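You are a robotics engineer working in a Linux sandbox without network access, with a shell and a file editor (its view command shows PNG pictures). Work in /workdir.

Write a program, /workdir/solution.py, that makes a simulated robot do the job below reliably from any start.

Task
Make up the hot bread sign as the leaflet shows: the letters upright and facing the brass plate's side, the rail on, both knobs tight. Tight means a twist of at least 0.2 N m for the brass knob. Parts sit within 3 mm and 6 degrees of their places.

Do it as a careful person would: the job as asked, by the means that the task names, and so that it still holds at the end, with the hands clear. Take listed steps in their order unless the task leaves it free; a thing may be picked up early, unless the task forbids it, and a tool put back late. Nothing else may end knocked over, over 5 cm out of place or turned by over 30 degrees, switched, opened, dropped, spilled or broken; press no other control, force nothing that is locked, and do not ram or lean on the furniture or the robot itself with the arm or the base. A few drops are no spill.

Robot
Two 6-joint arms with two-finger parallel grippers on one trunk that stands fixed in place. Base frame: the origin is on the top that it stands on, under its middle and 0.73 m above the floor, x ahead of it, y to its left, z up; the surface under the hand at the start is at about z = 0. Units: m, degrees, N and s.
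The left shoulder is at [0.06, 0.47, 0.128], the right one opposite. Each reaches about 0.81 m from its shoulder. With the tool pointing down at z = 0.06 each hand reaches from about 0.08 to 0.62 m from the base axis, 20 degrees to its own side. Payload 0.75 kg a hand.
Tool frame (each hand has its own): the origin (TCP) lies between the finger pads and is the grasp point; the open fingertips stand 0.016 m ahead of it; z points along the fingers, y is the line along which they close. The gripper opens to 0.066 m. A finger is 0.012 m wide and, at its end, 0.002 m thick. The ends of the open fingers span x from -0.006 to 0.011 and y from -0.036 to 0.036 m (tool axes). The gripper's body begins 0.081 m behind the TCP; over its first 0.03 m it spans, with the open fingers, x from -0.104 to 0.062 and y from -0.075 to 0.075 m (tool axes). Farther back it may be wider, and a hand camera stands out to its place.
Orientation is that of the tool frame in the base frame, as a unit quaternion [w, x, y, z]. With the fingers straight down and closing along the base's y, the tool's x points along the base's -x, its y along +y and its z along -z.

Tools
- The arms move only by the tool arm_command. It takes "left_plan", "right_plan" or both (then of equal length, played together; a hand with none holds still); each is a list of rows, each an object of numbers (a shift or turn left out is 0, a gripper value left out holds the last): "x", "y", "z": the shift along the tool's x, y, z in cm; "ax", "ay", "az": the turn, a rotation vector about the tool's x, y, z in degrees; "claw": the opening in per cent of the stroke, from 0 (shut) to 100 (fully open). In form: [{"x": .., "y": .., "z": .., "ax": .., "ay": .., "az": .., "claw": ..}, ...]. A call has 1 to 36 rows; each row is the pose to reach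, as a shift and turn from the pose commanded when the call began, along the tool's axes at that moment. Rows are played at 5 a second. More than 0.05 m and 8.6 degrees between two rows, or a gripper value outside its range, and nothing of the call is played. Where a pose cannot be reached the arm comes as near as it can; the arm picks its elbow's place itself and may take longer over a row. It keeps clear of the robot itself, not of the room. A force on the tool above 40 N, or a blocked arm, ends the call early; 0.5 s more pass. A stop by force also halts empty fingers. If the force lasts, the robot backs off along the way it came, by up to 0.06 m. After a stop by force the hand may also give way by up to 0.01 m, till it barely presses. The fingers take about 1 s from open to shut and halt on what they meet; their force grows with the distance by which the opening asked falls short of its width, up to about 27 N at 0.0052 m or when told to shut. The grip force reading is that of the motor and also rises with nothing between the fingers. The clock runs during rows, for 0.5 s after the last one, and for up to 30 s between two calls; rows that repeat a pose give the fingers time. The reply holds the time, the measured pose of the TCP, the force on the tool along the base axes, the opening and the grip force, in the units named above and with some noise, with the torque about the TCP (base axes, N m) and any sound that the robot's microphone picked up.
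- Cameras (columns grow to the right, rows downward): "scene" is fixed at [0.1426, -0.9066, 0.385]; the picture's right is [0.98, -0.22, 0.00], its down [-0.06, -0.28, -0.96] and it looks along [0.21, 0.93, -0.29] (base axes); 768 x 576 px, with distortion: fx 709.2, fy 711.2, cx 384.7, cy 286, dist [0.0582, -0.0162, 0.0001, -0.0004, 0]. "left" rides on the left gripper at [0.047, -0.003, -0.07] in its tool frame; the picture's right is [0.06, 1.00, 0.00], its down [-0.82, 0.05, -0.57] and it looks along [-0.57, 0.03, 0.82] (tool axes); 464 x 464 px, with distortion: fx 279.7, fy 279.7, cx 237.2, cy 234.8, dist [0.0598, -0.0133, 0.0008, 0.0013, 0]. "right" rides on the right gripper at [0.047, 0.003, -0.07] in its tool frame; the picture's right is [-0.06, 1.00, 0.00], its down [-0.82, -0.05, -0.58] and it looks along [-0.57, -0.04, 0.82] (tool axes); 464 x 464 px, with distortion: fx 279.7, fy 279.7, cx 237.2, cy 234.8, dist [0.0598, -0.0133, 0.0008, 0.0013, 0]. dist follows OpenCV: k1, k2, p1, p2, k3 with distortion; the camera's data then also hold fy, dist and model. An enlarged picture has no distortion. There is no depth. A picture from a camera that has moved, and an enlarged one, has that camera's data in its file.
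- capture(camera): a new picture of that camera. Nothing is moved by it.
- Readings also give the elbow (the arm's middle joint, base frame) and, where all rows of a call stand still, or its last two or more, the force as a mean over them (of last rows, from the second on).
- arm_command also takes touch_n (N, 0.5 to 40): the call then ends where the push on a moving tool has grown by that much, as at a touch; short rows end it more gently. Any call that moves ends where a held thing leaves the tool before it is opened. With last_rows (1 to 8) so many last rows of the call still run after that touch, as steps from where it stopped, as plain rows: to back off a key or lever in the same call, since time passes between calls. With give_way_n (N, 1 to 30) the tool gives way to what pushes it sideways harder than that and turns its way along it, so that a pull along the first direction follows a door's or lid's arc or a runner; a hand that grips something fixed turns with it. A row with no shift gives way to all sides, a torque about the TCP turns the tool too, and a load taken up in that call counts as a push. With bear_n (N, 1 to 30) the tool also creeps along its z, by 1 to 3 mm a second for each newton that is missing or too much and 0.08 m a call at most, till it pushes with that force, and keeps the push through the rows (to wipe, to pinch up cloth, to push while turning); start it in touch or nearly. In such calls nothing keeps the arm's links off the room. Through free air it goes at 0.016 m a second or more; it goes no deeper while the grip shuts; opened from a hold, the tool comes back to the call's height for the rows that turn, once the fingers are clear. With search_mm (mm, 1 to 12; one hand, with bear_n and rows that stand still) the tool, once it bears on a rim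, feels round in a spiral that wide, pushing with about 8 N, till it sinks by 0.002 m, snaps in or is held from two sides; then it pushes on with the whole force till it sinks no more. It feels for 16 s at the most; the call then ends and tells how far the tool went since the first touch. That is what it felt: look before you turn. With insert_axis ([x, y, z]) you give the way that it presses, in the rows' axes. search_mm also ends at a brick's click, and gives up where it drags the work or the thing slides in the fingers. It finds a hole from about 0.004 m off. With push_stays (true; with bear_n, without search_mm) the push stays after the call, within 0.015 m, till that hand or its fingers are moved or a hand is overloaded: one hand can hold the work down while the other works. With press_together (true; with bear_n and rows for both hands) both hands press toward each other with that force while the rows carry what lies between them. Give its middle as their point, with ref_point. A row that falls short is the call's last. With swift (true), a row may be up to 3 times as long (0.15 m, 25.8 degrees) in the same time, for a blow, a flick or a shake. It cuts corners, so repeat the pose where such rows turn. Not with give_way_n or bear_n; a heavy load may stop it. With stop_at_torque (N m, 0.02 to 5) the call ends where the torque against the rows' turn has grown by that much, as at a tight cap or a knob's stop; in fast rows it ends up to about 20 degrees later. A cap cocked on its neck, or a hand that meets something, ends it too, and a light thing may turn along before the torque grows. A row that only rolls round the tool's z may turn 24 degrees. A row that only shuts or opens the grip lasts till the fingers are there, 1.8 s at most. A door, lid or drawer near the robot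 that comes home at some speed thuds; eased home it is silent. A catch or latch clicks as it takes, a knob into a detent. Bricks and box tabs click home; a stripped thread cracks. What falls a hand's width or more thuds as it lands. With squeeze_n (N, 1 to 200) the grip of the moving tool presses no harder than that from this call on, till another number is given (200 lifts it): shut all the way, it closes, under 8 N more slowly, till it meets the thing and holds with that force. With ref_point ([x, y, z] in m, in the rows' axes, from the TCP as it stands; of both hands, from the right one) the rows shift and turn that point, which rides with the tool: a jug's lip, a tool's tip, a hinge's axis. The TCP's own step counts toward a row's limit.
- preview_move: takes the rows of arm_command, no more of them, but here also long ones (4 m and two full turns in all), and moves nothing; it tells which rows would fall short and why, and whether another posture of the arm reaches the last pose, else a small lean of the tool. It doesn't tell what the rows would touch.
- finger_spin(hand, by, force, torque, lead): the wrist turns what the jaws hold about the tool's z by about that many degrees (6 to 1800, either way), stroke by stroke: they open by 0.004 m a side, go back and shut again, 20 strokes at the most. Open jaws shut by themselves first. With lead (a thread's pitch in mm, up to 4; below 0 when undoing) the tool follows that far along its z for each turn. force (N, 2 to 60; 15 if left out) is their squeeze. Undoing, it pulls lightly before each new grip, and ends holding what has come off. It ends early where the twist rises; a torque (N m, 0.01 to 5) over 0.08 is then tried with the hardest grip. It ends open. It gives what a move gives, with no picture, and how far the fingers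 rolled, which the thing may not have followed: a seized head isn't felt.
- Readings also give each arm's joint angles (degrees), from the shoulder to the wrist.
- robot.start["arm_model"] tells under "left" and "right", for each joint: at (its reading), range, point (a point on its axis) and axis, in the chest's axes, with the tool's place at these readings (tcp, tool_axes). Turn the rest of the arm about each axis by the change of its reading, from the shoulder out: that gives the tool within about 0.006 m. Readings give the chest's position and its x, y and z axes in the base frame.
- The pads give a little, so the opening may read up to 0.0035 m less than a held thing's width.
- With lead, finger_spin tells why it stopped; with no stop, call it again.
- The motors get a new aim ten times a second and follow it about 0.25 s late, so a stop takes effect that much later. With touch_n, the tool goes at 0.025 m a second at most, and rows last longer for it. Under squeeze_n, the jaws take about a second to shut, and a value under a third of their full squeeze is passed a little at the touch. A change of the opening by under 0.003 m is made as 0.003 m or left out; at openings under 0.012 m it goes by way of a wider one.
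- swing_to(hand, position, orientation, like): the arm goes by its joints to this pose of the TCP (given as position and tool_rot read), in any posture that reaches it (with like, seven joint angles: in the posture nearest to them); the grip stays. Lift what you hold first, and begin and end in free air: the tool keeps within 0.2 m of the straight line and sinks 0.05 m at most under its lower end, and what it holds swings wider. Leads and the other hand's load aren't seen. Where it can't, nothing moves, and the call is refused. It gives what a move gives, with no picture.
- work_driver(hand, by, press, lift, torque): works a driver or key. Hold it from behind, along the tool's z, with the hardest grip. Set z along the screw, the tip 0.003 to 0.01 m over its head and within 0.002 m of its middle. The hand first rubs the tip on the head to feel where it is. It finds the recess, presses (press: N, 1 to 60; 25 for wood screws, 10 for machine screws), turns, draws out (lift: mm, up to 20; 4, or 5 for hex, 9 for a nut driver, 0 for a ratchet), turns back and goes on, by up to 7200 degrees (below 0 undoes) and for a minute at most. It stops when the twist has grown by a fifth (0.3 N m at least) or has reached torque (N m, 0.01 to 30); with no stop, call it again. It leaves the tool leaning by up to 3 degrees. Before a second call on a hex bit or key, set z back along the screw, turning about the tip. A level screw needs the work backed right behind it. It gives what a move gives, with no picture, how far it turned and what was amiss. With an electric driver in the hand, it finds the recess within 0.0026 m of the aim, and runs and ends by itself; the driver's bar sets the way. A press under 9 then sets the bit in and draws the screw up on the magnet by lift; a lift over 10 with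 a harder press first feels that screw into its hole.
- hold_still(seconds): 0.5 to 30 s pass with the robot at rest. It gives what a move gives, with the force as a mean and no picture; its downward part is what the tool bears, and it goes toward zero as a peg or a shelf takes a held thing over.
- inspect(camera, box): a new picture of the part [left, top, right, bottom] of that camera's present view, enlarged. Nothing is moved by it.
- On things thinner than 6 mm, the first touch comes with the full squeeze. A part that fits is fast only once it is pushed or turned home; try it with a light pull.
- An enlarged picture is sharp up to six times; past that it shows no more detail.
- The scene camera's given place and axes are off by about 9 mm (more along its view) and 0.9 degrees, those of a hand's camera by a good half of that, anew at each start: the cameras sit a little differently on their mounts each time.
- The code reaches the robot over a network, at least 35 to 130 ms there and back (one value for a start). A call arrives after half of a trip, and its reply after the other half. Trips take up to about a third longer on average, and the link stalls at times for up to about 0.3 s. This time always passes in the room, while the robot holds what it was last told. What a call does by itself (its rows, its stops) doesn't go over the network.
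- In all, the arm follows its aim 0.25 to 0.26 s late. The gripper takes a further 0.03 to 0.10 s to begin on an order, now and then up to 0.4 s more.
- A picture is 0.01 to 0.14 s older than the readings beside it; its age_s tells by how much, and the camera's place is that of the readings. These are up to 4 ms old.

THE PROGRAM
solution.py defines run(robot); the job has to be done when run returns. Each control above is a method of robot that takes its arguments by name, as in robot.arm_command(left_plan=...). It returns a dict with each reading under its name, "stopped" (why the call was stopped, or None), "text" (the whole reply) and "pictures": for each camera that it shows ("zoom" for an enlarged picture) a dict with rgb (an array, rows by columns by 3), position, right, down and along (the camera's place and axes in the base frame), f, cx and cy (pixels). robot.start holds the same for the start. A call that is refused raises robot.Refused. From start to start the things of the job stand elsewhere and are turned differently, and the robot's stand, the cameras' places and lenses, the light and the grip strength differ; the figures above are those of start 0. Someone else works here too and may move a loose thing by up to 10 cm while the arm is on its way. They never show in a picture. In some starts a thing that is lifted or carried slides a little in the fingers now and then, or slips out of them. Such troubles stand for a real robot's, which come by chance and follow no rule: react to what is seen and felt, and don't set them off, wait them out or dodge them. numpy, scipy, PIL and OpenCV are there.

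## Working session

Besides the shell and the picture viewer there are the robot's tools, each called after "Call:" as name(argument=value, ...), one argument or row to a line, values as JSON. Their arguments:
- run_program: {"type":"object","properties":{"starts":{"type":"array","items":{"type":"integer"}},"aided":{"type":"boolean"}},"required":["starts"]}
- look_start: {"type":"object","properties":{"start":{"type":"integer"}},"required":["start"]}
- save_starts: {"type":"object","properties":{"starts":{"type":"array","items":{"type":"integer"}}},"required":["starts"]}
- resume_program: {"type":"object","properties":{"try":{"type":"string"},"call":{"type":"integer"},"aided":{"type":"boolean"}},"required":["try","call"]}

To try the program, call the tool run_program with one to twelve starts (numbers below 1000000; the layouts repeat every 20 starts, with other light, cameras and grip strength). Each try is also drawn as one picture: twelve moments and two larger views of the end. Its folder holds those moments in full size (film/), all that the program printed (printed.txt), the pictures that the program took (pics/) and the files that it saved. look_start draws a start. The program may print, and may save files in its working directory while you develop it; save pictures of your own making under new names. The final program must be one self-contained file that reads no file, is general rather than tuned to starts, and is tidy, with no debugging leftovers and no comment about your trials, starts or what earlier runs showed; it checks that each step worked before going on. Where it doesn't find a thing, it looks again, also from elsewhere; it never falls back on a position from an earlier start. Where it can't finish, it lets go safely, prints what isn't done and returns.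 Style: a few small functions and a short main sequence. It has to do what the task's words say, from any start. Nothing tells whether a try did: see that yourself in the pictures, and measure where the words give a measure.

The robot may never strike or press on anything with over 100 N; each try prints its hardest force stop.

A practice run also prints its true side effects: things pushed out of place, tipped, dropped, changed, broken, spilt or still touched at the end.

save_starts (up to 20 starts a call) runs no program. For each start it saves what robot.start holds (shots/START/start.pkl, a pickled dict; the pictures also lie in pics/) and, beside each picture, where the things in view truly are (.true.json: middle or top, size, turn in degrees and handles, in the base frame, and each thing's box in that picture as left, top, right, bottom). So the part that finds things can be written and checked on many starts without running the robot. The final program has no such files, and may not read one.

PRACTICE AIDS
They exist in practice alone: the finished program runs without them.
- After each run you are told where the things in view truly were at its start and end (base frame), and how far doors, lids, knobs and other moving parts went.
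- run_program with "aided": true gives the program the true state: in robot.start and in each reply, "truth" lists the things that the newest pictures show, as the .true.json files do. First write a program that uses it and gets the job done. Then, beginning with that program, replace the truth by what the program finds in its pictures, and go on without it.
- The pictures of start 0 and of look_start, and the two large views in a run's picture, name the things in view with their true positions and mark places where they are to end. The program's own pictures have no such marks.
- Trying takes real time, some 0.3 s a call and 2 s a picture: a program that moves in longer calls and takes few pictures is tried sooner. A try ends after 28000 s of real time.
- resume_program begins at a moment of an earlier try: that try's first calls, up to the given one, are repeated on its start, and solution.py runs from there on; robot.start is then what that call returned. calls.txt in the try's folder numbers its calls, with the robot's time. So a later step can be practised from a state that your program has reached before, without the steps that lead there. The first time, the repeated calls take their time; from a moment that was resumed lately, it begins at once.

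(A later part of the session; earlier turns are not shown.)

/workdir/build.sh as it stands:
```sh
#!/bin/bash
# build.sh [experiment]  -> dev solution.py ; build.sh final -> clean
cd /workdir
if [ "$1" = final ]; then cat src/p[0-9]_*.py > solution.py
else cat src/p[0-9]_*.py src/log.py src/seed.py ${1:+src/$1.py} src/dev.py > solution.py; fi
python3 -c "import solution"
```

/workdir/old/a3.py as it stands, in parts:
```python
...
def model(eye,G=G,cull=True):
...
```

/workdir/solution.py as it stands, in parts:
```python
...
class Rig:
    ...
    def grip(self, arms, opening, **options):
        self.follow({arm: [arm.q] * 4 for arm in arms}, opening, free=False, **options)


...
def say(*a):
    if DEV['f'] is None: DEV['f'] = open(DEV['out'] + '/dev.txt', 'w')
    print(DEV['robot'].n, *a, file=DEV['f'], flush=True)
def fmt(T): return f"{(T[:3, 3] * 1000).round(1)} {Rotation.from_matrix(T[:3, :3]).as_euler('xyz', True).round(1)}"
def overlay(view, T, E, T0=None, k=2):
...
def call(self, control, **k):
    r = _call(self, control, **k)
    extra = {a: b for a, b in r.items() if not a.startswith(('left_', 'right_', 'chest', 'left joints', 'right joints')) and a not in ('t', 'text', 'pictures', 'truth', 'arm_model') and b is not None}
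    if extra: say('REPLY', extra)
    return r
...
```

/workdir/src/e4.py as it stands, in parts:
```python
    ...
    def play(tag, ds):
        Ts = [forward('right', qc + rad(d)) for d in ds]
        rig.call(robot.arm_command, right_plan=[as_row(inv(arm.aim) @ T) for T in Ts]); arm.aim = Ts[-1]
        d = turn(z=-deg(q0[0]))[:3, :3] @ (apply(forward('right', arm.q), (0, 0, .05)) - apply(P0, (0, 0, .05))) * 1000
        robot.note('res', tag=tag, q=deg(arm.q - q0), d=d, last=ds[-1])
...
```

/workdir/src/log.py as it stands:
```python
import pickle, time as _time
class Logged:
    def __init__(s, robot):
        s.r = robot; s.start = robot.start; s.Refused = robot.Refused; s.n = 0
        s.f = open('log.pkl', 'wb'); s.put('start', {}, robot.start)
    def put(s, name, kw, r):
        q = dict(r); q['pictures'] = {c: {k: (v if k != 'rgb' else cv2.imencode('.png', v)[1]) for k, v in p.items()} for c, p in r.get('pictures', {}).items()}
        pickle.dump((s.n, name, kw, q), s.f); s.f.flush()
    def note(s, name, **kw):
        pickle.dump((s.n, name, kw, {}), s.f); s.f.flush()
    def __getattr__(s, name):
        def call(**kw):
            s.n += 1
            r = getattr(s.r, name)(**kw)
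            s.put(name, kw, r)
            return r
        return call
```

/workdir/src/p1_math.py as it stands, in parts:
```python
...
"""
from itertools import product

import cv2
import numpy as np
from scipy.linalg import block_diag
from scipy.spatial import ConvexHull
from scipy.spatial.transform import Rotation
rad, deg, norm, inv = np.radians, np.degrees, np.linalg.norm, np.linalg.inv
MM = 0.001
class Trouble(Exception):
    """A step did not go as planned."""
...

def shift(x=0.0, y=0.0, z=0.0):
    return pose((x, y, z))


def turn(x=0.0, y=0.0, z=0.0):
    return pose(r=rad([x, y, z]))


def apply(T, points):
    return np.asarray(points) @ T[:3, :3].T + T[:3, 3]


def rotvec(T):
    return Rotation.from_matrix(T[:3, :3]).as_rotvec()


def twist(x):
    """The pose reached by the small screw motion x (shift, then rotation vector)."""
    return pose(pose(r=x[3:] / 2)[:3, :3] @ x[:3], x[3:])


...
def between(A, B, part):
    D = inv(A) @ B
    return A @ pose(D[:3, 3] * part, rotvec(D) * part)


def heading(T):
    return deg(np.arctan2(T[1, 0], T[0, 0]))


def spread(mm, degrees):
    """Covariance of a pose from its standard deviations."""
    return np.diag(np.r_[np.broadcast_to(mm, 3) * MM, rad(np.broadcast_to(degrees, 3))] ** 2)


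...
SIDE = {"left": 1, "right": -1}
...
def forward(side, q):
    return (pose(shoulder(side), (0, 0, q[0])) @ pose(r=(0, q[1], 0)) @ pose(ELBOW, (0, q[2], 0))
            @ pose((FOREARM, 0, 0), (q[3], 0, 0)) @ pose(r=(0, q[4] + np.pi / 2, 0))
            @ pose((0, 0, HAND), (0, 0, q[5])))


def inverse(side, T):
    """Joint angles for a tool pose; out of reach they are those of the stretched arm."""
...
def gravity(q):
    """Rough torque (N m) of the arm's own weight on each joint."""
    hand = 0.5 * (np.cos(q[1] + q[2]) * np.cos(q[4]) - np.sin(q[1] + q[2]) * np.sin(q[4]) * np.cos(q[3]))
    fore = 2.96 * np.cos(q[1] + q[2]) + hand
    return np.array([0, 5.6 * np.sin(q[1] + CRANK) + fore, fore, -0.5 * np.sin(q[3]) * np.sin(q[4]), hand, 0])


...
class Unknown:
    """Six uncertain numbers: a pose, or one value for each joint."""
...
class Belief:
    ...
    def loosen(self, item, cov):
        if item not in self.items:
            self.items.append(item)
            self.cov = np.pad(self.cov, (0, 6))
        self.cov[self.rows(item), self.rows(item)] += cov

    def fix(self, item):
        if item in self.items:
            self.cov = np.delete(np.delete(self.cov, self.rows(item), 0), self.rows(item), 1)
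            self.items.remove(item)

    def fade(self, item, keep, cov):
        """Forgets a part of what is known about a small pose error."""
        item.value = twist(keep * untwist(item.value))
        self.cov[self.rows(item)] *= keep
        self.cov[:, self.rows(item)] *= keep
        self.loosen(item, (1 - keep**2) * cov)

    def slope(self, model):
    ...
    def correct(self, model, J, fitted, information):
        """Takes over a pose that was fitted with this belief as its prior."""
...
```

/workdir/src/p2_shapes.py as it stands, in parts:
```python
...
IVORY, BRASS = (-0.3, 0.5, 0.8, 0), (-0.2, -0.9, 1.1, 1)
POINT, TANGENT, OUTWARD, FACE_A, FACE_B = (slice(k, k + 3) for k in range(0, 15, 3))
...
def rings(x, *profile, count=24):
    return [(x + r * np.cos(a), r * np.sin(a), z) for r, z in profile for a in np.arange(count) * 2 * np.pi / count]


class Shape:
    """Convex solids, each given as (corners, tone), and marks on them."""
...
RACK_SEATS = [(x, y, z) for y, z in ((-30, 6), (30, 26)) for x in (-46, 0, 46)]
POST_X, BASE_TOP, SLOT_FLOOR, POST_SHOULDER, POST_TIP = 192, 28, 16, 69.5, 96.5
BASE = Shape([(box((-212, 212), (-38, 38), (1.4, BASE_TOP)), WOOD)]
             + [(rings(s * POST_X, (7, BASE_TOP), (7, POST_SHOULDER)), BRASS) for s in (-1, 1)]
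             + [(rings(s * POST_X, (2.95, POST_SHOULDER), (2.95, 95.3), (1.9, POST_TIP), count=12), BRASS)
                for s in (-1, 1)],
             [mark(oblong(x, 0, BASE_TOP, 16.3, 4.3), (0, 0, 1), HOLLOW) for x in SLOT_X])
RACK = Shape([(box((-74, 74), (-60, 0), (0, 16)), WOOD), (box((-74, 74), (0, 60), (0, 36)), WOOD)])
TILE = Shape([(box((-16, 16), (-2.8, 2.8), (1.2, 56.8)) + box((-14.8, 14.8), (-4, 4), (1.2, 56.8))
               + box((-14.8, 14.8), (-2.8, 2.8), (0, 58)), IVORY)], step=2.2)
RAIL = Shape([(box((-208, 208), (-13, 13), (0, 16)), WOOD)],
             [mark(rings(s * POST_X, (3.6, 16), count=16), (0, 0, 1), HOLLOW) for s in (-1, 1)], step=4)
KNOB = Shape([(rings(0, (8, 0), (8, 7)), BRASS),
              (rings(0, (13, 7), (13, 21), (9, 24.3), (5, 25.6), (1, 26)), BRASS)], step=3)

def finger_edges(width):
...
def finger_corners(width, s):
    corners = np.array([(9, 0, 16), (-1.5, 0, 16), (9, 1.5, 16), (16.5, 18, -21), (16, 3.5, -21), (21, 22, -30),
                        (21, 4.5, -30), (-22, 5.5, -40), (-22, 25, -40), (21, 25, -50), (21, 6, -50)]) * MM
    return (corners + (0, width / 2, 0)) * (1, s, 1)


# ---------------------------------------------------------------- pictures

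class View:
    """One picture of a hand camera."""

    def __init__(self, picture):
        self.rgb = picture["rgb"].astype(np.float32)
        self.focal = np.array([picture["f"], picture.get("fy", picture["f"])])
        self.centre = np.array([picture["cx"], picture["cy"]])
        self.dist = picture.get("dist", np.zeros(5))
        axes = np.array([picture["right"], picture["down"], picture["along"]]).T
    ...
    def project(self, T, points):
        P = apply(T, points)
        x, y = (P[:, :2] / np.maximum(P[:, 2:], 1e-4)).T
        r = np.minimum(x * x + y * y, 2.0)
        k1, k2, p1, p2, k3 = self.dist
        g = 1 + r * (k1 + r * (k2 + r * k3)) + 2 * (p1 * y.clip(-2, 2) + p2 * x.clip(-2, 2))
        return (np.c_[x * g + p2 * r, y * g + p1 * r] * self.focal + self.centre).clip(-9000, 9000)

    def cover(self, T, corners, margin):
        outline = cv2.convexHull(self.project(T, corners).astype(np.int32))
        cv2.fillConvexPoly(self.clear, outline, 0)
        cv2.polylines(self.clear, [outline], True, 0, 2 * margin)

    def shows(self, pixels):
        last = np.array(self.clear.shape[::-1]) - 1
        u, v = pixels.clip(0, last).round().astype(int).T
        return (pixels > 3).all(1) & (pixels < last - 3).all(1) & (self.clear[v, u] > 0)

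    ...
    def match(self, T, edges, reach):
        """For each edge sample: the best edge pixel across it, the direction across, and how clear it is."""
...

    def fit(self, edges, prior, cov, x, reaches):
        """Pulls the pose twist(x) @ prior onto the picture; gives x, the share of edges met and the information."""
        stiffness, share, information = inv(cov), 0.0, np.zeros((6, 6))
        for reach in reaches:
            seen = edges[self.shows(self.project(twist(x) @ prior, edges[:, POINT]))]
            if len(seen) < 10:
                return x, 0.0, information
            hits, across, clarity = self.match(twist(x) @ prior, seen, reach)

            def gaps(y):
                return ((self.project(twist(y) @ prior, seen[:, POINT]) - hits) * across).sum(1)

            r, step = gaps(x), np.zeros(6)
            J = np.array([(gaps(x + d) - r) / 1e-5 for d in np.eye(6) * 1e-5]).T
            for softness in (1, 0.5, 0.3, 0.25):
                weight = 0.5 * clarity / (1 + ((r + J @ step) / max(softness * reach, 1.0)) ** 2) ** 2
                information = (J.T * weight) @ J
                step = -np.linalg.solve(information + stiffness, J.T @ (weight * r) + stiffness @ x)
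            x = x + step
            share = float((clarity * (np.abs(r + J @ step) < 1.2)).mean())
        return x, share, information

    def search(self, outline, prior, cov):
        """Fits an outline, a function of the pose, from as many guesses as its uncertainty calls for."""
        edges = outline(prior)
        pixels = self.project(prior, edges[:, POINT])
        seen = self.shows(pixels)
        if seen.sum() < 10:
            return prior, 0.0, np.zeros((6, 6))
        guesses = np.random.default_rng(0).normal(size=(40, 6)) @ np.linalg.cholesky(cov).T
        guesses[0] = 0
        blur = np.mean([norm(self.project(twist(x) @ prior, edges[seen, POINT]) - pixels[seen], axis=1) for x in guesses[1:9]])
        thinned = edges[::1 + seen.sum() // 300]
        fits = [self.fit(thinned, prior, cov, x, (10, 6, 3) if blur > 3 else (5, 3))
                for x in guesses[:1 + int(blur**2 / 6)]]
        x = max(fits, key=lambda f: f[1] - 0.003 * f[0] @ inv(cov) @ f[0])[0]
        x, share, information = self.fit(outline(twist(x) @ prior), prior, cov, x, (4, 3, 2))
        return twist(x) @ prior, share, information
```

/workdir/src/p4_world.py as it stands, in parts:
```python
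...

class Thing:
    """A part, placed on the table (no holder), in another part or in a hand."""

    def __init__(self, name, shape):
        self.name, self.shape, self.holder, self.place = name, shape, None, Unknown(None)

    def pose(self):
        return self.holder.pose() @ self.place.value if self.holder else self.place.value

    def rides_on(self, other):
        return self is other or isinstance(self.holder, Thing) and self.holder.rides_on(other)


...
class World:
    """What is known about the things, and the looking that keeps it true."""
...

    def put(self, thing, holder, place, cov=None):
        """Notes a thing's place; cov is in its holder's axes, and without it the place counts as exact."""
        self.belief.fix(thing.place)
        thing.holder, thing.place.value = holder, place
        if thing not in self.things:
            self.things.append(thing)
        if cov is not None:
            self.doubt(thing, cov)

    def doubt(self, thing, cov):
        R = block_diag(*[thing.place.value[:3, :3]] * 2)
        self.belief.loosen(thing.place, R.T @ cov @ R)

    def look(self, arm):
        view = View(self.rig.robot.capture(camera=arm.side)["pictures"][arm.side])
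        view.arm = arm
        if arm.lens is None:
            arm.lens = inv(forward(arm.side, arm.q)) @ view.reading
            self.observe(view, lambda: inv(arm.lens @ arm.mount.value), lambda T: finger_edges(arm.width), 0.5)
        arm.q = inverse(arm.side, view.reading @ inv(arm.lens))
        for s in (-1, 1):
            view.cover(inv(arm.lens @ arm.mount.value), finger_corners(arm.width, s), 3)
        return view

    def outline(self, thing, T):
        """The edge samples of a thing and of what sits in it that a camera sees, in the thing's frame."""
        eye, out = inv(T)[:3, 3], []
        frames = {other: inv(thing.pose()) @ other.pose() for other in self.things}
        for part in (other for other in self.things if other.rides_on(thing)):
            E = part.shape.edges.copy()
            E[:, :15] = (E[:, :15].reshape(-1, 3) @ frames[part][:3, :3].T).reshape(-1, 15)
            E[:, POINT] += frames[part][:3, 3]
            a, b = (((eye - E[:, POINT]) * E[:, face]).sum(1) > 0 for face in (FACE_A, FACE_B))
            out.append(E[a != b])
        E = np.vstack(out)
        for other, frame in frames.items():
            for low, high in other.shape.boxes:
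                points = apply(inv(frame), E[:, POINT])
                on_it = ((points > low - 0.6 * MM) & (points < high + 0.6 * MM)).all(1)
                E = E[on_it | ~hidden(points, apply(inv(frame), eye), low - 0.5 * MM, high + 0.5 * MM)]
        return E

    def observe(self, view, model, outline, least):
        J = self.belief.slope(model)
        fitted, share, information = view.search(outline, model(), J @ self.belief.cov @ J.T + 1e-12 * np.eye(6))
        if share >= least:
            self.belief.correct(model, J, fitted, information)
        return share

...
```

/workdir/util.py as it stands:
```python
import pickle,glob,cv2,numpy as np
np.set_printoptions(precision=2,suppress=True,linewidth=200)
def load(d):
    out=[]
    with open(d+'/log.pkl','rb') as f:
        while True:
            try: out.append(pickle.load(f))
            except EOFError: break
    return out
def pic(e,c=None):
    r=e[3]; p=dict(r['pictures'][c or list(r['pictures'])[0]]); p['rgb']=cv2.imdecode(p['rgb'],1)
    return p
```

View /workdir/pics/m.png

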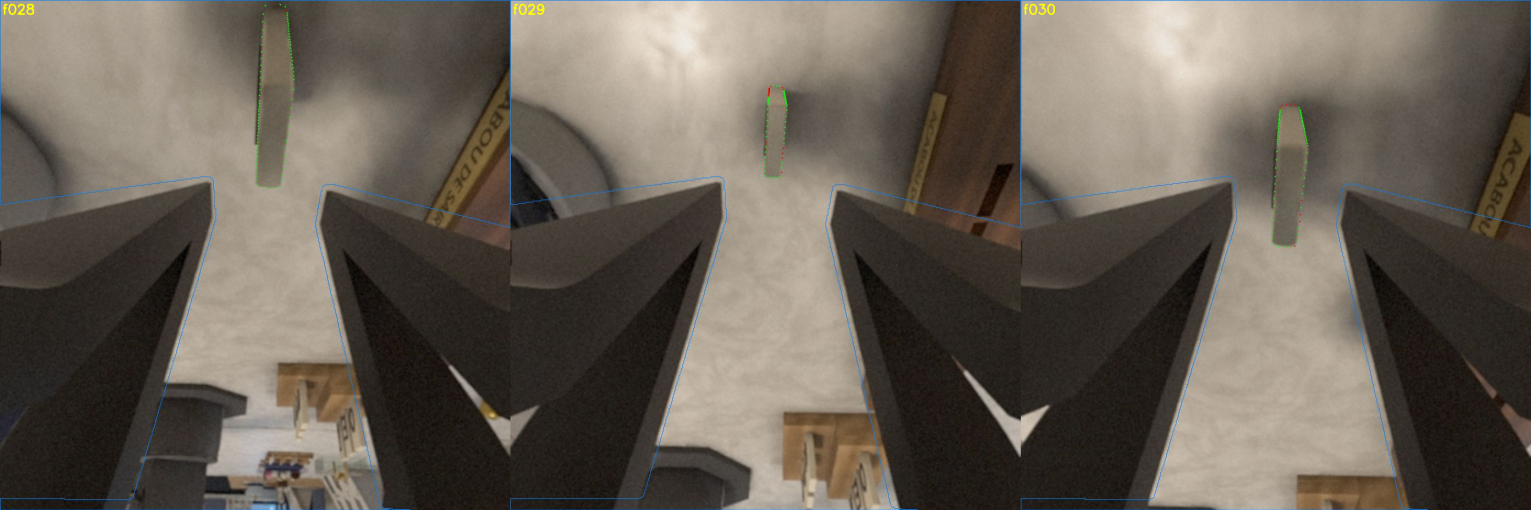

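```bash
cd /workdir && cp -r src old/src_a && cat > src/p3_arm.py <<'E'


# ---------------------------------------------------------------- arms

STROKE = 0.066
STIFFNESS = np.array([43, 265, 227, 78, 37, 10.4])
PLAY = spread(0.5, 0.15)


class Arm:
    """One arm: where its tool truly is, and which aims take it to a wanted pose."""

    def __init__(self, side, belief):
        self.side, self.belief = side, belief
        self.offset, self.flex = Unknown(np.zeros(6)), Unknown(np.zeros(6))
        self.play, self.mount, self.grip = (Unknown(np.eye(4)) for _ in range(3))
        belief.loosen(self.offset, np.diag(rad([1.3, 1.0, 1.3, 2.5, 2.5, 3.5]) ** 2))
        belief.loosen(self.flex, np.diag(rad([0.01, 0.08, 0.2, 0.5, 0.5, 0.01]) ** 2))
        belief.loosen(self.play, PLAY)
        belief.loosen(self.mount, spread((3.5, 3.5, 7), 0.4))
        self.q = self.width = self.aim = self.goal = self.lens = self.load = None
        self.drive, self.trim, self.push = np.zeros(6), np.zeros((2, 6)), np.zeros(3)

    def pose(self):
        return forward(self.side, self.q + self.offset.value + self.flex.value * gravity(self.q)) @ self.play.value

    def tip(self):
        """The pose of the part that the hand holds or is about to take; without one, that of the tool."""
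        return self.pose() @ self.grip.value

    def camera(self):
        return self.pose() @ self.lens @ self.mount.value

    def joints(self, T):
        """The readings at which the tip truly has this pose."""
        q = inverse(self.side, T @ inv(self.play.value @ self.grip.value)) - self.offset.value
        return q - self.flex.value * gravity(q)

    def read(self, reply):
        w, x, y, z = reply[self.side + "_tool_rot"]
        q = inverse(self.side, pose(reply[self.side + "_position"], Rotation.from_quat([x, y, z, w]).as_matrix()))
        if self.q is not None:
            self.belief.fade(self.play, np.exp(-norm(q - self.q) / 0.5), PLAY)
        self.q, self.width = q, reply[self.side + "_width"]

    def lead(self, q):
        """How far the aim has to lie beyond q to make up for sag and for friction."""
        load = gravity(q)
        sag = rad([0, 0.17, 0.45, 0, 0, 0]) + rad([0, 0.195, 0, 0.5, 0.8, 0]) * load
        friction = rad([0.13, 0.58, 0.4, 0.14, 0.18, 0.22]) + rad([0, 0.1, 0, 0, 0, 0]) * np.abs(load)
        return friction * self.drive - sag + (self.trim * np.clip([self.drive, -self.drive], 0, 1)).sum(0)

    def aims(self, path, push=(0, 0, 0)):
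        """Poses to command so that the joints follow this path while the fingertips come to push so hard (N)."""
        tips = [apply(forward(self.side, self.q + d), (0, 0, 0.04)) for d in np.eye(7, 6) * 1e-5]
        give = (np.array(tips[:6]) - tips[6]) / 1e-5 / STIFFNESS[:, None]
        self.drive, self.goal, out = np.zeros(6), self.q, []
        for q, force in zip(path, np.linspace(self.push, push, len(path) + 1)[1:]):
            self.drive, self.goal, self.push = (self.drive + (q - self.goal) / rad(0.08)).clip(-1, 1), q, force
            out.append(forward(self.side, q + self.lead(q) + give @ force))
        return out

    def learn(self):
        """Corrects the lead by what the last move through free air fell short."""
        short = (self.goal - self.q).clip(-0.01, 0.01)
        self.trim += 0.5 * short * np.array([self.drive > 0.9, self.drive < -0.9])

    def way(self, T):
        """How far the tool has to go to bring the tip to T, with turns counted in."""
        D = inv(self.pose()) @ T @ inv(self.grip.value)
        return max(norm(D[:3, 3]), 0.2 * norm(rotvec(D)))

    def miss(self, T):
        """How many mm the part is off the pose T just beyond the fingertips, along the axes of T."""
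        point = apply(inv(self.grip.value), (0, 0, 0.03))
        return (apply(inv(T) @ self.tip(), point) - point) / MM


def as_row(D):
    return dict(zip(("x", "y", "z", "ax", "ay", "az"), map(float, [*D[:3, 3] * 100, *deg(rotvec(D))])))


def subdivided(steps):
    """Puts rows in between so that no hand's row is too long; each step holds one pose for each hand."""
    out = []
    for before, after in zip(steps, steps[1:]):
        moves = [inv(A) @ B for A, B in zip(before, after)]
        count = int(max(max(norm(D[:3, 3]) / 0.049, norm(rotvec(D)) / rad(8.4)) for D in moves)) + 1
        out += [[between(A, B, (k + 1) / count) for A, B in zip(before, after)] for k in range(count)]
    return out


class Rig:
    """Both arms and the calls that move them."""

    def __init__(self, robot, belief):
        self.robot = robot
        self.arms = [Arm(side, belief) for side in SIDE]
        self.call(lambda: robot.start)
        self.anchor(self.arms)

    def call(self, control, **arguments):
        try:
            reply = control(**arguments)
        except self.robot.Refused as refusal:
            raise Trouble(f"a call was refused: {refusal}") from None
        for arm in self.arms:
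            arm.read(reply)
        return reply

    def anchor(self, arms):
        """Commands the present pose outright, since rows count from the commanded pose."""
        for arm in arms:
            arm.aim = arm.aims([arm.q])[0]
            x, y, z, w = Rotation.from_matrix(arm.aim[:3, :3]).as_quat().tolist()
            a, s = deg(arm.q).tolist(), -SIDE[arm.side]
            self.call(self.robot.swing_to, hand=arm.side, position=arm.aim[:3, 3].tolist(), orientation=[w, x, y, z],
                      like=[s * a[0], a[1], 0, a[2] + 90, s * a[3], a[4], s * a[5]])

    def follow(self, paths, opening=None, push=None, **options):
        """Plays one joint path for each arm given. With push, even a nil one, the hands may be in touch."""
        count = max(map(len, paths.values()))
        aims = [[arm.aim] + arm.aims(path + path[-1:] * (count - len(path)), (0, 0, 0) if push is None else push)
                for arm, path in paths.items()]
        rows = subdivided(list(zip(*aims)))
        claw = {} if opening is None else {"claw": float(100 * opening / STROKE)}
        for k in range(0, len(rows), 36):
            for i, arm in enumerate(paths):
                options[arm.side + "_plan"] = [as_row(inv(arm.aim) @ row[i]) | claw for row in rows[k:k + 36]]
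                arm.aim = rows[k:k + 36][-1][i]
            stopped = self.call(self.robot.arm_command, **options)["stopped"]
            if stopped:
                break
        if stopped or any(np.abs(arm.goal - arm.q).max() > rad(6) for arm in paths):
            self.anchor(paths)
            raise Trouble(f"the arm fell short: {stopped}")
        for arm in paths if push is None else ():
            arm.learn()

    def glide(self, goals, step, **options):
        count = int(max(arm.way(T) for arm, T in goals.items()) / (step * MM)) + 1
        self.follow({arm: [arm.joints(between(arm.tip(), T, (k + 1) / count)) for k in range(count)]
                     for arm, T in goals.items()}, **options)

    def move(self, arms, T, step=20, **options):
        """Takes the tip of each arm straight to T, in rows of so many mm."""
        self.glide(dict.fromkeys(arms, T), step, **options)

    def lift(self, arms, mm, step=20, **options):
        self.glide({arm: shift(z=mm) @ arm.tip() for arm in arms}, step, **options)

    def sweep(self, arm, T, **options):
        """Takes the tip to T by turning every joint evenly."""
        end = arm.joints(T)
        count = int(norm((end - arm.q) * (1.5, 1.3, 1, 1, 1, 1)) / rad(7)) + 1
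        self.follow({arm: list(np.linspace(arm.q, end, count + 1)[1:])}, **options)

    def settle(self, arms, T, within, tries=5):
        """Moves until each tip is within so many mm of T."""
        for _ in range(tries):
            off = [arm for arm in arms if norm(arm.miss(T) / within) > 1 or arm.way(T) > 0.005]
            if off:
                self.move(off, T, step=8)

    def stay(self, arms, push=(0, 0, 0), **options):
        self.follow({arm: [arm.q] * 4 for arm in arms}, push=push, **options)
E
python3 - <<'E'
s=open('src/p1_math.py').read()
s=s.replace('''def shift(x=0.0, y=0.0, z=0.0):
    return pose((x, y, z))


def turn(x=0.0, y=0.0, z=0.0):
''','''def shift(x=0.0, y=0.0, z=0.0):
    """A shift in mm."""
    return pose(np.array([x, y, z]) * MM)


def turn(x=0.0, y=0.0, z=0.0):
    """A turn in degrees."""
''')
s=s.replace("from itertools import product\n","from collections import namedtuple\nfrom itertools import product\n").replace("from scipy.linalg import block_diag\n","")
s=s.replace('''def heading(T):''','''def adjoint(T):
    """Rewrites a screw motion from the frame T into the frame that T is given in."""
    R = T[:3, :3]
    return np.block([[R, np.cross(T[:3, 3], R.T).T], [np.zeros((3, 3)), R]])


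def downward(x, y, z, yaw, tilt=0):
    """Tool pose with the fingers down and the camera looking toward yaw; tilt swings the fingers that way."""
    return shift(x, y, z) @ turn(z=yaw) @ turn(y=180 - tilt)


def heading(T):''')
open('src/p1_math.py','w').write(s)
s=open('src/p2_shapes.py').read()
i=s.index('    def fit(self, edges')
s=s[:i]+'''    def fit(self, edges, prior, cov, x, reaches):
        """Pulls the pose twist(x) @ prior onto the picture."""
        stiffness = inv(cov)
        for reach in reaches:
            seen = edges[self.shows(self.project(twist(x) @ prior, edges[:, POINT]))]
            if len(seen) < 10:
                return NO_FIT
            hits, across, clarity = self.match(twist(x) @ prior, seen, reach)

            def gaps(y):
                return ((self.project(twist(y) @ prior, seen[:, POINT]) - hits) * across).sum(1)

            r, step = gaps(x), np.zeros(6)
            J = np.array([(gaps(x + d) - r) / 1e-5 for d in np.eye(6) * 1e-5]).T
            for softness in (1, 0.5, 0.3, 0.25):
                weight = 0.5 * clarity / (1 + ((r + J @ step) / max(softness * reach, 1.0)) ** 2) ** 2
                information = (J.T * weight) @ J
                step = -np.linalg.solve(information + stiffness, J.T @ (weight * r) + stiffness @ x)
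            x = x + step
        share = (clarity * (np.abs(r + J @ step) < 1.2)).mean() - 0.002 * x @ stiffness @ x
        return Fit(share, len(seen), x, information)

    def search(self, outline, prior, cov, scatter):
        """Fits an outline, a function of the pose, from as many guesses as their scatter calls for."""
        edges = outline(prior)
        pixels = self.project(prior, edges[:, POINT])
        seen = self.shows(pixels)
        if seen.sum() < 10:
            return NO_FIT
        guesses = np.random.default_rng(0).normal(size=(40, 6)) @ np.linalg.cholesky(scatter).T
        guesses[0] = 0
        blur = np.mean([norm(self.project(twist(x) @ prior, edges[seen, POINT]) - pixels[seen], axis=1)
                        for x in guesses[1:9]])
        thinned = edges[::1 + seen.sum() // 200]
        best = max((self.fit(thinned, prior, cov, x, (10, 6, 3) if blur > 3 else (5, 3))
                    for x in guesses[:1 + int(blur**2 / 4)]), key=evidence)
        return self.fit(outline(twist(best.x) @ prior), prior, cov, best.x, (4, 3, 2))
'''
s=s.replace('''class View:''','''# The share of the edge samples in view that lie on an edge, their count, the correction and how sure it is.
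Fit = namedtuple("Fit", "share count x information")
NO_FIT = Fit(0.0, 0, np.zeros(6), np.zeros((6, 6)))


def evidence(fit):
    return (fit.share - 0.3) * fit.count


class View:''')
s=s.replace("TILE = Shape(","RACK.edges = RACK.edges[np.abs(RACK.edges[:, 1]) > MM]\nTILE = Shape(")
s=s.replace('''              (rings(0, (13, 7), (13, 21), (9, 24.3), (5, 25.6), (1, 26)), BRASS)], step=3)''','''              (rings(0, (12.8, 7), (12.8, 19.5), (8, 23.8), (4.5, 25.3), (1, 25.8)), BRASS)], step=1.7)''')
open('src/p2_shapes.py','w').write(s)
s=open('src/p4_world.py').read()
i=s.index('    def put(self'); j=s.index('    def outline(self'); k=s.index('    def observe(self')
s=s[:i]+'''    def put(self, thing, holder, place, cov=None):
        """Notes a thing's place; without cov it counts as exact."""
        self.belief.fix(thing.place)
        thing.holder, thing.place = holder, Unknown(place)
        if thing not in self.things:
            self.things.append(thing)
        if cov is not None:
            self.doubt(thing, cov)

    def doubt(self, thing, cov):
        """Allows for a move along the holder's axes; in a hand, turns are about the grasp point."""
        place = thing.place.value
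        A = adjoint(inv(place) if isinstance(thing.holder, Arm) else pose(r=place[:3, :3].T))
        self.belief.loosen(thing.place, A @ cov @ A.T)

    def look(self, arm):
        view = View(self.rig.call(self.rig.robot.capture, camera=arm.side)["pictures"][arm.side])
        view.arm = arm
        if arm.lens is None:
            arm.lens = inv(forward(arm.side, arm.q)) @ view.reading
            self.measure(view, lambda: inv(arm.lens @ arm.mount.value), lambda T: finger_edges(arm.width))[1]()
        arm.q = inverse(arm.side, view.reading @ inv(arm.lens))
        if arm.load:
            arm.load.holder, arm.load.place = arm, arm.grip
        for s in (-1, 1):
            view.cover(inv(arm.lens @ arm.mount.value), finger_corners(arm.width, s), 3)
        return view

'''+s[j:k]+'''    def measure(self, view, model, outline, scatter=None):
        """Fits the pose that model() foretells. Gives the fit and a function that takes it into the belief."""
        J, prior = self.belief.slope(model), model()
        cov = J @ self.belief.cov @ J.T + 1e-12 * np.eye(6)
        scatter = cov if scatter is None else adjoint(prior) @ scatter @ adjoint(prior).T
        fit = view.search(outline, prior, cov, scatter)
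        return fit, lambda: self.belief.correct(model, J, twist(fit.x) @ prior, fit.information)

    def fit(self, view, thing, scatter=None):
        return self.measure(view, lambda: inv(view.arm.camera()) @ thing.pose(),
                            lambda T: self.outline(thing, T), scatter)

    def sees(self, view, thing, least=0.55):
        """Fits a thing in a fresh picture. Where it fits clearly better some way off, it has moved."""
        fit, accept = self.fit(view, thing)
        if 0 < fit.share < 0.85:
            kept = list(self.belief.items), self.belief.cov.copy()
            self.doubt(thing, SLIPPED if isinstance(thing.holder, Arm) else PUSHED)
            wide, accept_wide = self.fit(view, thing)
            if wide.share > max(fit.share + 0.1, least + 0.1):
                fit, accept = wide, accept_wide
            else:
                self.belief.items, self.belief.cov = kept
        if fit.share >= least:
            accept()
        return fit.share >= least
'''
s=s.replace('''class Thing:''','''PUSHED, SLIPPED = spread((8, 8, 0), (0, 0, 3)), spread((3, 0.7, 5), (2, 9, 2))


class Thing:''')
open('src/p4_world.py','w').write(s)
E
cat > src/dev.py <<'E'


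# DEV ----------------------------------------------------------------
import os, sys
np.set_printoptions(precision=2, suppress=True, linewidth=200)
DEV = dict(robot=None, k=0, out='.', f=None, fits=[], reply=None)
def say(*a):
    if DEV['f'] is None: DEV['f'] = open(DEV['out'] + '/dev.txt', 'w')
    print(DEV['robot'].n, ' '.join(' '.join(map(str, a)).split()).replace('[ ', '['), file=DEV['f'], flush=True)
def fmt(T): return f"{(T[:3, 3] * 1000).round(1)} {Rotation.from_matrix(T[:3, :3]).as_euler('xyz', True).round(1)}"
def force(arm): return DEV['reply'][arm.side + '_force']
def overlay(view, T, E, k=2):
    if not hasattr(view, 'img'):
        view.img = cv2.resize((255 * (view.rgb[:, :, ::-1] / 255).clip(0, 1) ** 0.7).astype(np.uint8), None, fx=k, fy=k, interpolation=cv2.INTER_CUBIC)
        cs = cv2.findContours(cv2.resize(view.clear, None, fx=k, fy=k), cv2.RETR_LIST, cv2.CHAIN_APPROX_SIMPLE)[0]
        cv2.drawContours(view.img, cs, -1, (255, 128, 0), 1)
    px = view.project(T, E[:, :3]); ok = view.shows(px)
    if ok.sum() > 1:
        h, n, w = view.match(T, E[ok], 2); good = (w > .3) & (norm(h - px[ok], axis=1) < 1.2)
        for (u, v), g in zip((px[ok] + 0.5) * k - 0.5, good): cv2.circle(view.img, (int(round(u)), int(round(v))), 1, (0, 255, 0) if g else (0, 0, 255), -1)
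    cv2.imwrite(f"{DEV['out']}/f{DEV['robot'].n:03d}.jpg", view.img, [1, 80])
_measure = World.measure
def measure(self, view, model, outline, scatter=None):
    t = _time.time(); prior = model(); fit, accept = _measure(self, view, model, outline, scatter)
    DEV['fits'].append(f"{fit.share:.2f}/{fit.count}")
    def acc():
        DEV['fits'].append('d' + fmt(inv(prior) @ twist(fit.x) @ prior)); accept(); overlay(view, model(), outline(model()))
    return fit, acc
World.measure = measure
_sees = World.sees
def sees(self, view, thing, *a, **k):
    DEV['fits'] = []; r = _sees(self, view, thing, *a, **k)
    if not r: T = inv(view.arm.camera()) @ thing.pose(); overlay(view, T, self.outline(thing, T))
    say(view.arm.side[0], 'sees' if r else 'MISSES', thing.name, *DEV['fits'], '->', fmt(thing.place.value))
    return r
World.sees = sees
_call = Rig.call
def call(self, control, **k):
    r = DEV['reply'] = _call(self, control, **k)
    extra = {a: b for a, b in r.items() if not a.startswith(('left_', 'right_', 'chest', 'left joints', 'right joints')) and a not in ('t', 'text', 'pictures', 'truth', 'arm_model') and b is not None}
    if extra: say('REPLY', extra)
    return r
Rig.call = call
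def _trouble(self, *a): Exception.__init__(self, *a); say('TROUBLE', *a)
Trouble.__init__ = _trouble
def calib(arm): say('calib', arm.side, deg(arm.offset.value), deg(arm.flex.value), fmt(arm.mount.value), 'play', fmt(arm.play.value))
_run = run
def run(robot):
    DEV['robot'] = robot if hasattr(type(robot), 'replay') else Logged(robot)
    t = _time.time(); c = _time.process_time()
    try: _run(DEV['robot'])
    finally: say('END real', round(_time.time() - t), 'cpu', round(_time.process_time() - c))
E
cat > src/seed.py <<'E'
def seeded(robot):
    w = World(robot); rig = w.rig; seen = {}
    for arm in rig.arms: rig.sweep(arm, downward(220, 300 * SIDE[arm.side], 360, 0, 8))
    for cam in ('left', 'right', 'scene'):
        for t in robot.capture(camera=cam)['truth']: seen[t['name'], round(t['centre'][0], 2), round(t['centre'][1], 2)] = t
    def get(name): return sorted([t for k, t in seen.items() if k[0] == name], key=lambda t: -t['centre'][1])
    def make(t, name, shape):
        th = Thing(name, shape); w.put(th, None, pose((*t['centre'][:2], t['foot_top_z'][0])) @ turn(z=t['yaw']), spread((3, 3, 0.1), (0.03, 0.03, 1))); return th
    base = make(get('sign base')[0], 'base', BASE)
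    racks = [make(get(n)[0], 'rack', RACK) for n in ('letter q tile', 'letter p tile')]
    for r in racks: r.place.value = r.place.value @ shift(0, 30, -6)
    tiles = {}
    for r in racks:
        for k, s in enumerate(RACK_SEATS):
            tiles[r, k] = Thing(f'tile{k}', TILE); w.put(tiles[r, k], r, shift(*s))
    w.get, w.make = get, make
    return w, base, racks, tiles
def calibrate(w, arm, base):
    s = SIDE[arm.side]
    for T in (downward(180, 120 * s, 270, 0), downward(280, 240 * s, 200, -90 * s), downward(290, 80 * s, 150, -100 * s)):
        w.rig.sweep(arm, T); v = w.look(arm); w.sees(v, base)
    calib(arm); w.rig.sweep(arm, downward(300, 300 * s, 250, 0))
def pick(w, grips, thing, opening):
    rig = w.rig; arms = list(grips); seen = thing.holder or thing
    for arm, G in grips.items():
        arm.grip = Unknown(inv(G)); rig.sweep(arm, shift(z=100) @ thing.pose(), opening=opening * MM); w.sees(w.look(arm), seen)
    rig.move(arms, shift(z=30) @ thing.pose())
    for arm in arms: w.sees(w.look(arm), seen)
    rig.settle(arms, thing.pose(), (1, 1, 1.5)); say('grasp err', [arm.miss(thing.pose()) for arm in arms])
    rig.stay(arms, opening=0); say('width', [arm.width for arm in arms])
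    T = thing.pose(); w.belief.fix(thing.place)
    for arm in arms:
        arm.load, arm.grip = thing, Unknown(inv(arm.pose()) @ T); thing.holder, thing.place = arm, arm.grip; w.doubt(thing, spread(1, 2))
    rig.lift(arms, 25, 5, push=(0, 0, 0)); rig.lift(arms, 90)
def drop(w, arms, thing, holder, place, opening):
    w.rig.stay(arms, opening=opening * MM)
    for arm in arms: w.belief.fix(arm.grip); arm.load, arm.grip = None, Unknown(np.eye(4))
    w.put(thing, holder, place, spread((1, 1, 3), 1))
    w.rig.lift(arms, 40)
    for arm in arms: w.sees(w.look(arm), thing)
E
cat > src/e7.py <<'E'
def run(robot):
    w, base, racks, tiles = seeded(robot); rig = w.rig; arms = rig.arms
    rail = w.make(w.get('sign rail')[0], 'rail', RAIL); knobs = [w.make(t, 'knob', KNOB) for t in w.get('brass knob')]
    for arm in arms: calibrate(w, arm, base)
    pick(w, {arm: downward(-152 * SIDE[arm.side], 0, 18.5, 90 - 90 * SIDE[arm.side]) for arm in arms}, rail, 44)
    def both(arms, part, T):
        for arm in arms:
            v = w.look(arm); w.sees(v, base); w.doubt(part, spread(.3, .5)); w.sees(v, part); say('miss', arm.miss(T()))
    T = lambda: base.pose() @ shift(z=POST_TIP)
    rig.move(arms, T() @ shift(0, 25, 35)); rig.move(arms, T() @ shift(0, 25, 6)); both(arms, rail, T)
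    for off in ((0, 0), (0, 0), (0, 0.7), (0, 1.2), (0, -2), (1.2, 0), (0, 0)):
        rig.settle(arms, T() @ shift(*off, 3), (.7, .7, 1.5)); both(arms, rail, T)
        rig.settle(arms, T() @ shift(*off, 2), (.4, .4, 1.5)); say('HOVER', off, [arm.miss(T()) for arm in arms])
        for z in (-1, -7):
            rig.move(arms, T() @ shift(*off, z), 1.5, push=(0, 0, 0)); say('DOWN', z, [(arm.miss(T()), force(arm)) for arm in arms])
        rig.lift(arms, 9, 3, push=(0, 0, 0)); w.doubt(base, spread((.5, .5, 0), (0, 0, .2)))
    for k in range(5):
        rig.settle(arms, T() @ shift(z=2), (.4, .4, 1.5)); rig.move(arms, T() @ shift(z=-6), 1.5, push=(0, 0, 0))
        if max(arm.miss(T())[2] for arm in arms) < -3.5: break
    rig.move(arms, T() @ shift(z=-29), 3, push=(0, 0, 0)); say('HOME', [(arm.miss(T()), force(arm)) for arm in arms])
    drop(w, arms, rail, base, shift(z=POST_SHOULDER), 44)
    for arm, knob in zip(arms, knobs):
        s = SIDE[arm.side]; knob.place.value[:3, :3] = np.eye(3); w.doubt(knob, spread((3, 3, 0), 0))
        pick(w, {arm: downward(0, 0, 21, -90 * s)}, knob, 44)
        T = lambda: base.pose() @ shift(-s * POST_X, 0, POST_TIP) @ turn(z=90 + 40 * s)
        rig.sweep(arm, T() @ shift(z=40)); rig.move([arm], T() @ shift(z=12)); both([arm], knob, T)
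        for off in ((0, 0), (0.7, 0), (1.4, 0), (0, 0)):
            rig.settle([arm], T() @ shift(*off, 4), (.7, .7, 1.5)); both([arm], knob, T)
            rig.settle([arm], T() @ shift(*off, 2), (.4, .4, 1.5)); say('HOVER', off, arm.miss(T()))
            for z in (-1, -7):
                rig.move([arm], T() @ shift(*off, z), 1.5, push=(0, 0, 0)); say('DOWN', z, arm.miss(T()), force(arm))
        for k in range(6):
            r = rig.call(robot.finger_spin, hand=arm.side, by=1080, lead=1.0, torque=0.3); say(r['text'][:700] if k == 0 else '', arm.miss(T()), deg(arm.q[5]), arm.width)
            rig.anchor([arm]); w.look(arm)
            if r['stopped']: break
        drop(w, [arm], knob, base, shift(-s * POST_X, 0, 85.5), 44)
E
./build.sh e7
```

```text
(no output)
```

Call:
run_program(
  starts=[0],
  aided=true,
)

```text
start 0: the program crashed; ended at 11 s after 9 calls; force stops 0; side effects: none; picture: runs/011_start0/film.png
truly, at the start (base frame, m): sign base middle [0.291, 0.0, 0.048], turned -84.0 degrees; letter e tile middle [0.231, 0.373, 0.035], turned -67.0 degrees; letter q tile middle [0.249, 0.33, 0.035], turned -67.0 degrees; letter t tile middle [0.286, 0.396, 0.055], turned -67.0 degrees; letter n tile middle [0.304, 0.354, 0.055], turned -67.0 degrees; letter u tile middle [0.227, -0.301, 0.035], turned -85.0 degrees; letter p tile middle [0.231, -0.347, 0.035], turned -85.0 degrees; letter o tile middle [0.287, -0.296, 0.055], turned -85.0 degrees; letter e tile middle [0.29, -0.342, 0.055], turned -85.0 degrees; accented letter a tile middle [0.294, -0.388, 0.055], turned -85.0 degrees; sign rail middle [0.438, -0.003, 0.026], turned -89.0 degrees; brass knob middle [0.512, 0.215, 0.013], turned -165.0 degrees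; brass knob middle [0.52, -0.387, 0.013], turned -123.0 degrees; letter r tile middle [0.234, -0.393, 0.035], turned -85.0 degrees; letter block middle [0.261, -0.345, 0.018], turned -85.0 degrees; letter f tile middle [0.322, 0.312, 0.055], turned -67.0 degrees
truly, at the end (base frame, m): sign base middle [0.291, 0.0, 0.048], turned -84.0 degrees; letter e tile middle [0.231, 0.373, 0.035], turned -67.0 degrees; letter q tile middle [0.249, 0.33, 0.035], turned -67.0 degrees; letter t tile middle [0.286, 0.396, 0.055], turned -67.0 degrees; letter n tile middle [0.304, 0.354, 0.055], turned -67.0 degrees; letter u tile middle [0.227, -0.301, 0.035], turned -85.0 degrees; letter p tile middle [0.231, -0.347, 0.035], turned -85.0 degrees; letter o tile middle [0.287, -0.296, 0.055], turned -85.0 degrees; letter e tile middle [0.29, -0.342, 0.055], turned -85.0 degrees; accented letter a tile middle [0.294, -0.388, 0.055], turned -85.0 degrees; sign rail middle [0.438, -0.003, 0.026], turned -89.0 degrees; brass knob middle [0.512, 0.215, 0.013], turned -165.0 degrees; brass knob middle [0.52, -0.387, 0.013], turned -123.0 degrees; letter a tile middle [0.267, 0.288, 0.035], turned -67.0 degrees; letter f tile middle [0.322, 0.312, 0.055], turned -67.0 degrees; letter r tile middle [0.234, -0.393, 0.035], turned -85.0 degrees
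Traceback (most recent call last):
  File "solution.py", line 793, in run
    try: _run(DEV['robot'])
         ~~~~^^^^^^^^^^^^^^
  File "solution.py", line 710, in run
    for arm in arms: calibrate(w, arm, base)
                     ~~~~~~~~~^^^^^^^^^^^^^^
  File "solution.py", line 687, in calibrate
    w.rig.sweep(arm, T); v = w.look(arm); w.sees(v, base)
                             ~~~~~~^^^^^
  File "solution.py", line 594, in look
    view = View(self.rig.call(self.rig.robot.capture, camera=arm.side)["pictures"][arm.side])
                ~~~~~~~~~~~~~^^^^^^^^^^^^^^^^^^^^^^^^^^^^^^^^^^^^^^^^^
  File "solution.py", line 781, in call
    r = DEV['reply'] = _call(self, control, **k)
                       ~~~~~^^^^^^^^^^^^^^^^^^^^
  File "solution.py", line 483, in call
    arm.read(reply)
    ~~~~~~~~^^^^^^^
  File "solution.py", line 415, in read
    w, x, y, z = reply[self.side + "_tool_rot"]
                 ~~~~~^^^^^^^^^^^^^^^^^^^^^^^^^
KeyError: 'left_tool_rot'
```

```bash
cd /workdir && sed -i 's/View(self.rig.call(self.rig.robot.capture, camera=arm.side)\[/View(self.rig.robot.capture(camera=arm.side)[/' src/p4_world.py && ./build.sh e7 && python3 replay.py runs/011_start0; cat /tmp/rp/dev.txt
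```

```text
9 l sees base 0.91/297 d[-5. 28. 1.5] [2.5 -0.4 5.2] -> [290. 0.1 -0. ] [0. -0. -83.4]
9 END real 0 cpu 0
```

Call:
run_program(
  starts=[0],
  aided=true,
)

```text
start 0: the program crashed; ended at 436 s after 269 calls; force stops 0; side effects: none; picture: runs/012_start0/film.png
truly, at the start (base frame, m): sign base middle [0.291, 0.0, 0.048], turned -84.0 degrees; letter e tile middle [0.231, 0.373, 0.035], turned -67.0 degrees; letter q tile middle [0.249, 0.33, 0.035], turned -67.0 degrees; letter t tile middle [0.286, 0.396, 0.055], turned -67.0 degrees; letter n tile middle [0.304, 0.354, 0.055], turned -67.0 degrees; letter u tile middle [0.227, -0.301, 0.035], turned -85.0 degrees; letter p tile middle [0.231, -0.347, 0.035], turned -85.0 degrees; letter o tile middle [0.287, -0.296, 0.055], turned -85.0 degrees; letter e tile middle [0.29, -0.342, 0.055], turned -85.0 degrees; accented letter a tile middle [0.294, -0.388, 0.055], turned -85.0 degrees; sign rail middle [0.438, -0.003, 0.026], turned -89.0 degrees; brass knob middle [0.512, 0.215, 0.013], turned -165.0 degrees; brass knob middle [0.52, -0.387, 0.013], turned -123.0 degrees; letter r tile middle [0.234, -0.393, 0.035], turned -85.0 degrees; letter block middle [0.261, -0.345, 0.018], turned -85.0 degrees; letter f tile middle [0.322, 0.312, 0.055], turned -67.0 degrees
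truly, at the end (base frame, m): sign base middle [0.299, -0.007, 0.048], turned -86.0 degrees; letter e tile middle [0.231, 0.373, 0.035], turned -67.0 degrees; letter q tile middle [0.249, 0.33, 0.035], turned -67.0 degrees; letter t tile middle [0.286, 0.396, 0.055], turned -67.0 degrees; letter n tile middle [0.304, 0.354, 0.055], turned -67.0 degrees; letter u tile middle [0.227, -0.301, 0.035], turned -85.0 degrees; letter p tile middle [0.231, -0.347, 0.035], turned -85.0 degrees; letter o tile middle [0.287, -0.296, 0.055], turned -85.0 degrees; letter e tile middle [0.29, -0.342, 0.055], turned -85.0 degrees; accented letter a tile middle [0.294, -0.388, 0.055], turned -85.0 degrees; sign rail middle [0.299, -0.006, 0.078], turned -86.0 degrees; brass knob middle [0.49, 0.16, 0.013], turned -166.0 degrees; brass knob middle [0.314, -0.198, 0.104], turned -2.0 degrees; letter a tile middle [0.267, 0.288, 0.035], turned -67.0 degrees; letter f tile middle [0.322, 0.312, 0.055], turned -67.0 degrees; letter block middle [0.261, -0.345, 0.018], turned -85.0 degrees
Traceback (most recent call last):
  File "solution.py", line 793, in run
    try: _run(DEV['robot'])
         ~~~~^^^^^^^^^^^^^^
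  File "solution.py", line 742, in run
    drop(w, [arm], knob, base, shift(-s * POST_X, 0, 85.5), 44)
    ~~~~^^^^^^^^^^^^^^^^^^^^^^^^^^^^^^^^^^^^^^^^^^^^^^^^^^^^^^^
  File "solution.py", line 705, in drop
    w.rig.lift(arms, 40)
    ~~~~~~~~~~^^^^^^^^^^
  File "solution.py", line 525, in lift
    self.glide({arm: shift(z=mm) @ arm.tip() for arm in arms}, step, **options)
    ~~~~~~~~~~^^^^^^^^^^^^^^^^^^^^^^^^^^^^^^^^^^^^^^^^^^^^^^^^^^^^^^^^^^^^^^^^^
  File "solution.py", line 517, in glide
    self.follow({arm: [arm.joints(between(arm.tip(), T, (k + 1) / count)) for k in range(count)]
    ~~~~~~~~~~~^^^^^^^^^^^^^^^^^^^^^^^^^^^^^^^^^^^^^^^^^^^^^^^^^^^^^^^^^^^^^^^^^^^^^^^^^^^^^^^^^
  File "solution.py", line 511, in follow
    raise Trouble(f"the arm fell short: {stopped}")
<run_path>.Trouble: the arm fell short: stopped in row 3 (right hand): the held thing left the tool; the commanded pose is now the measured one
```

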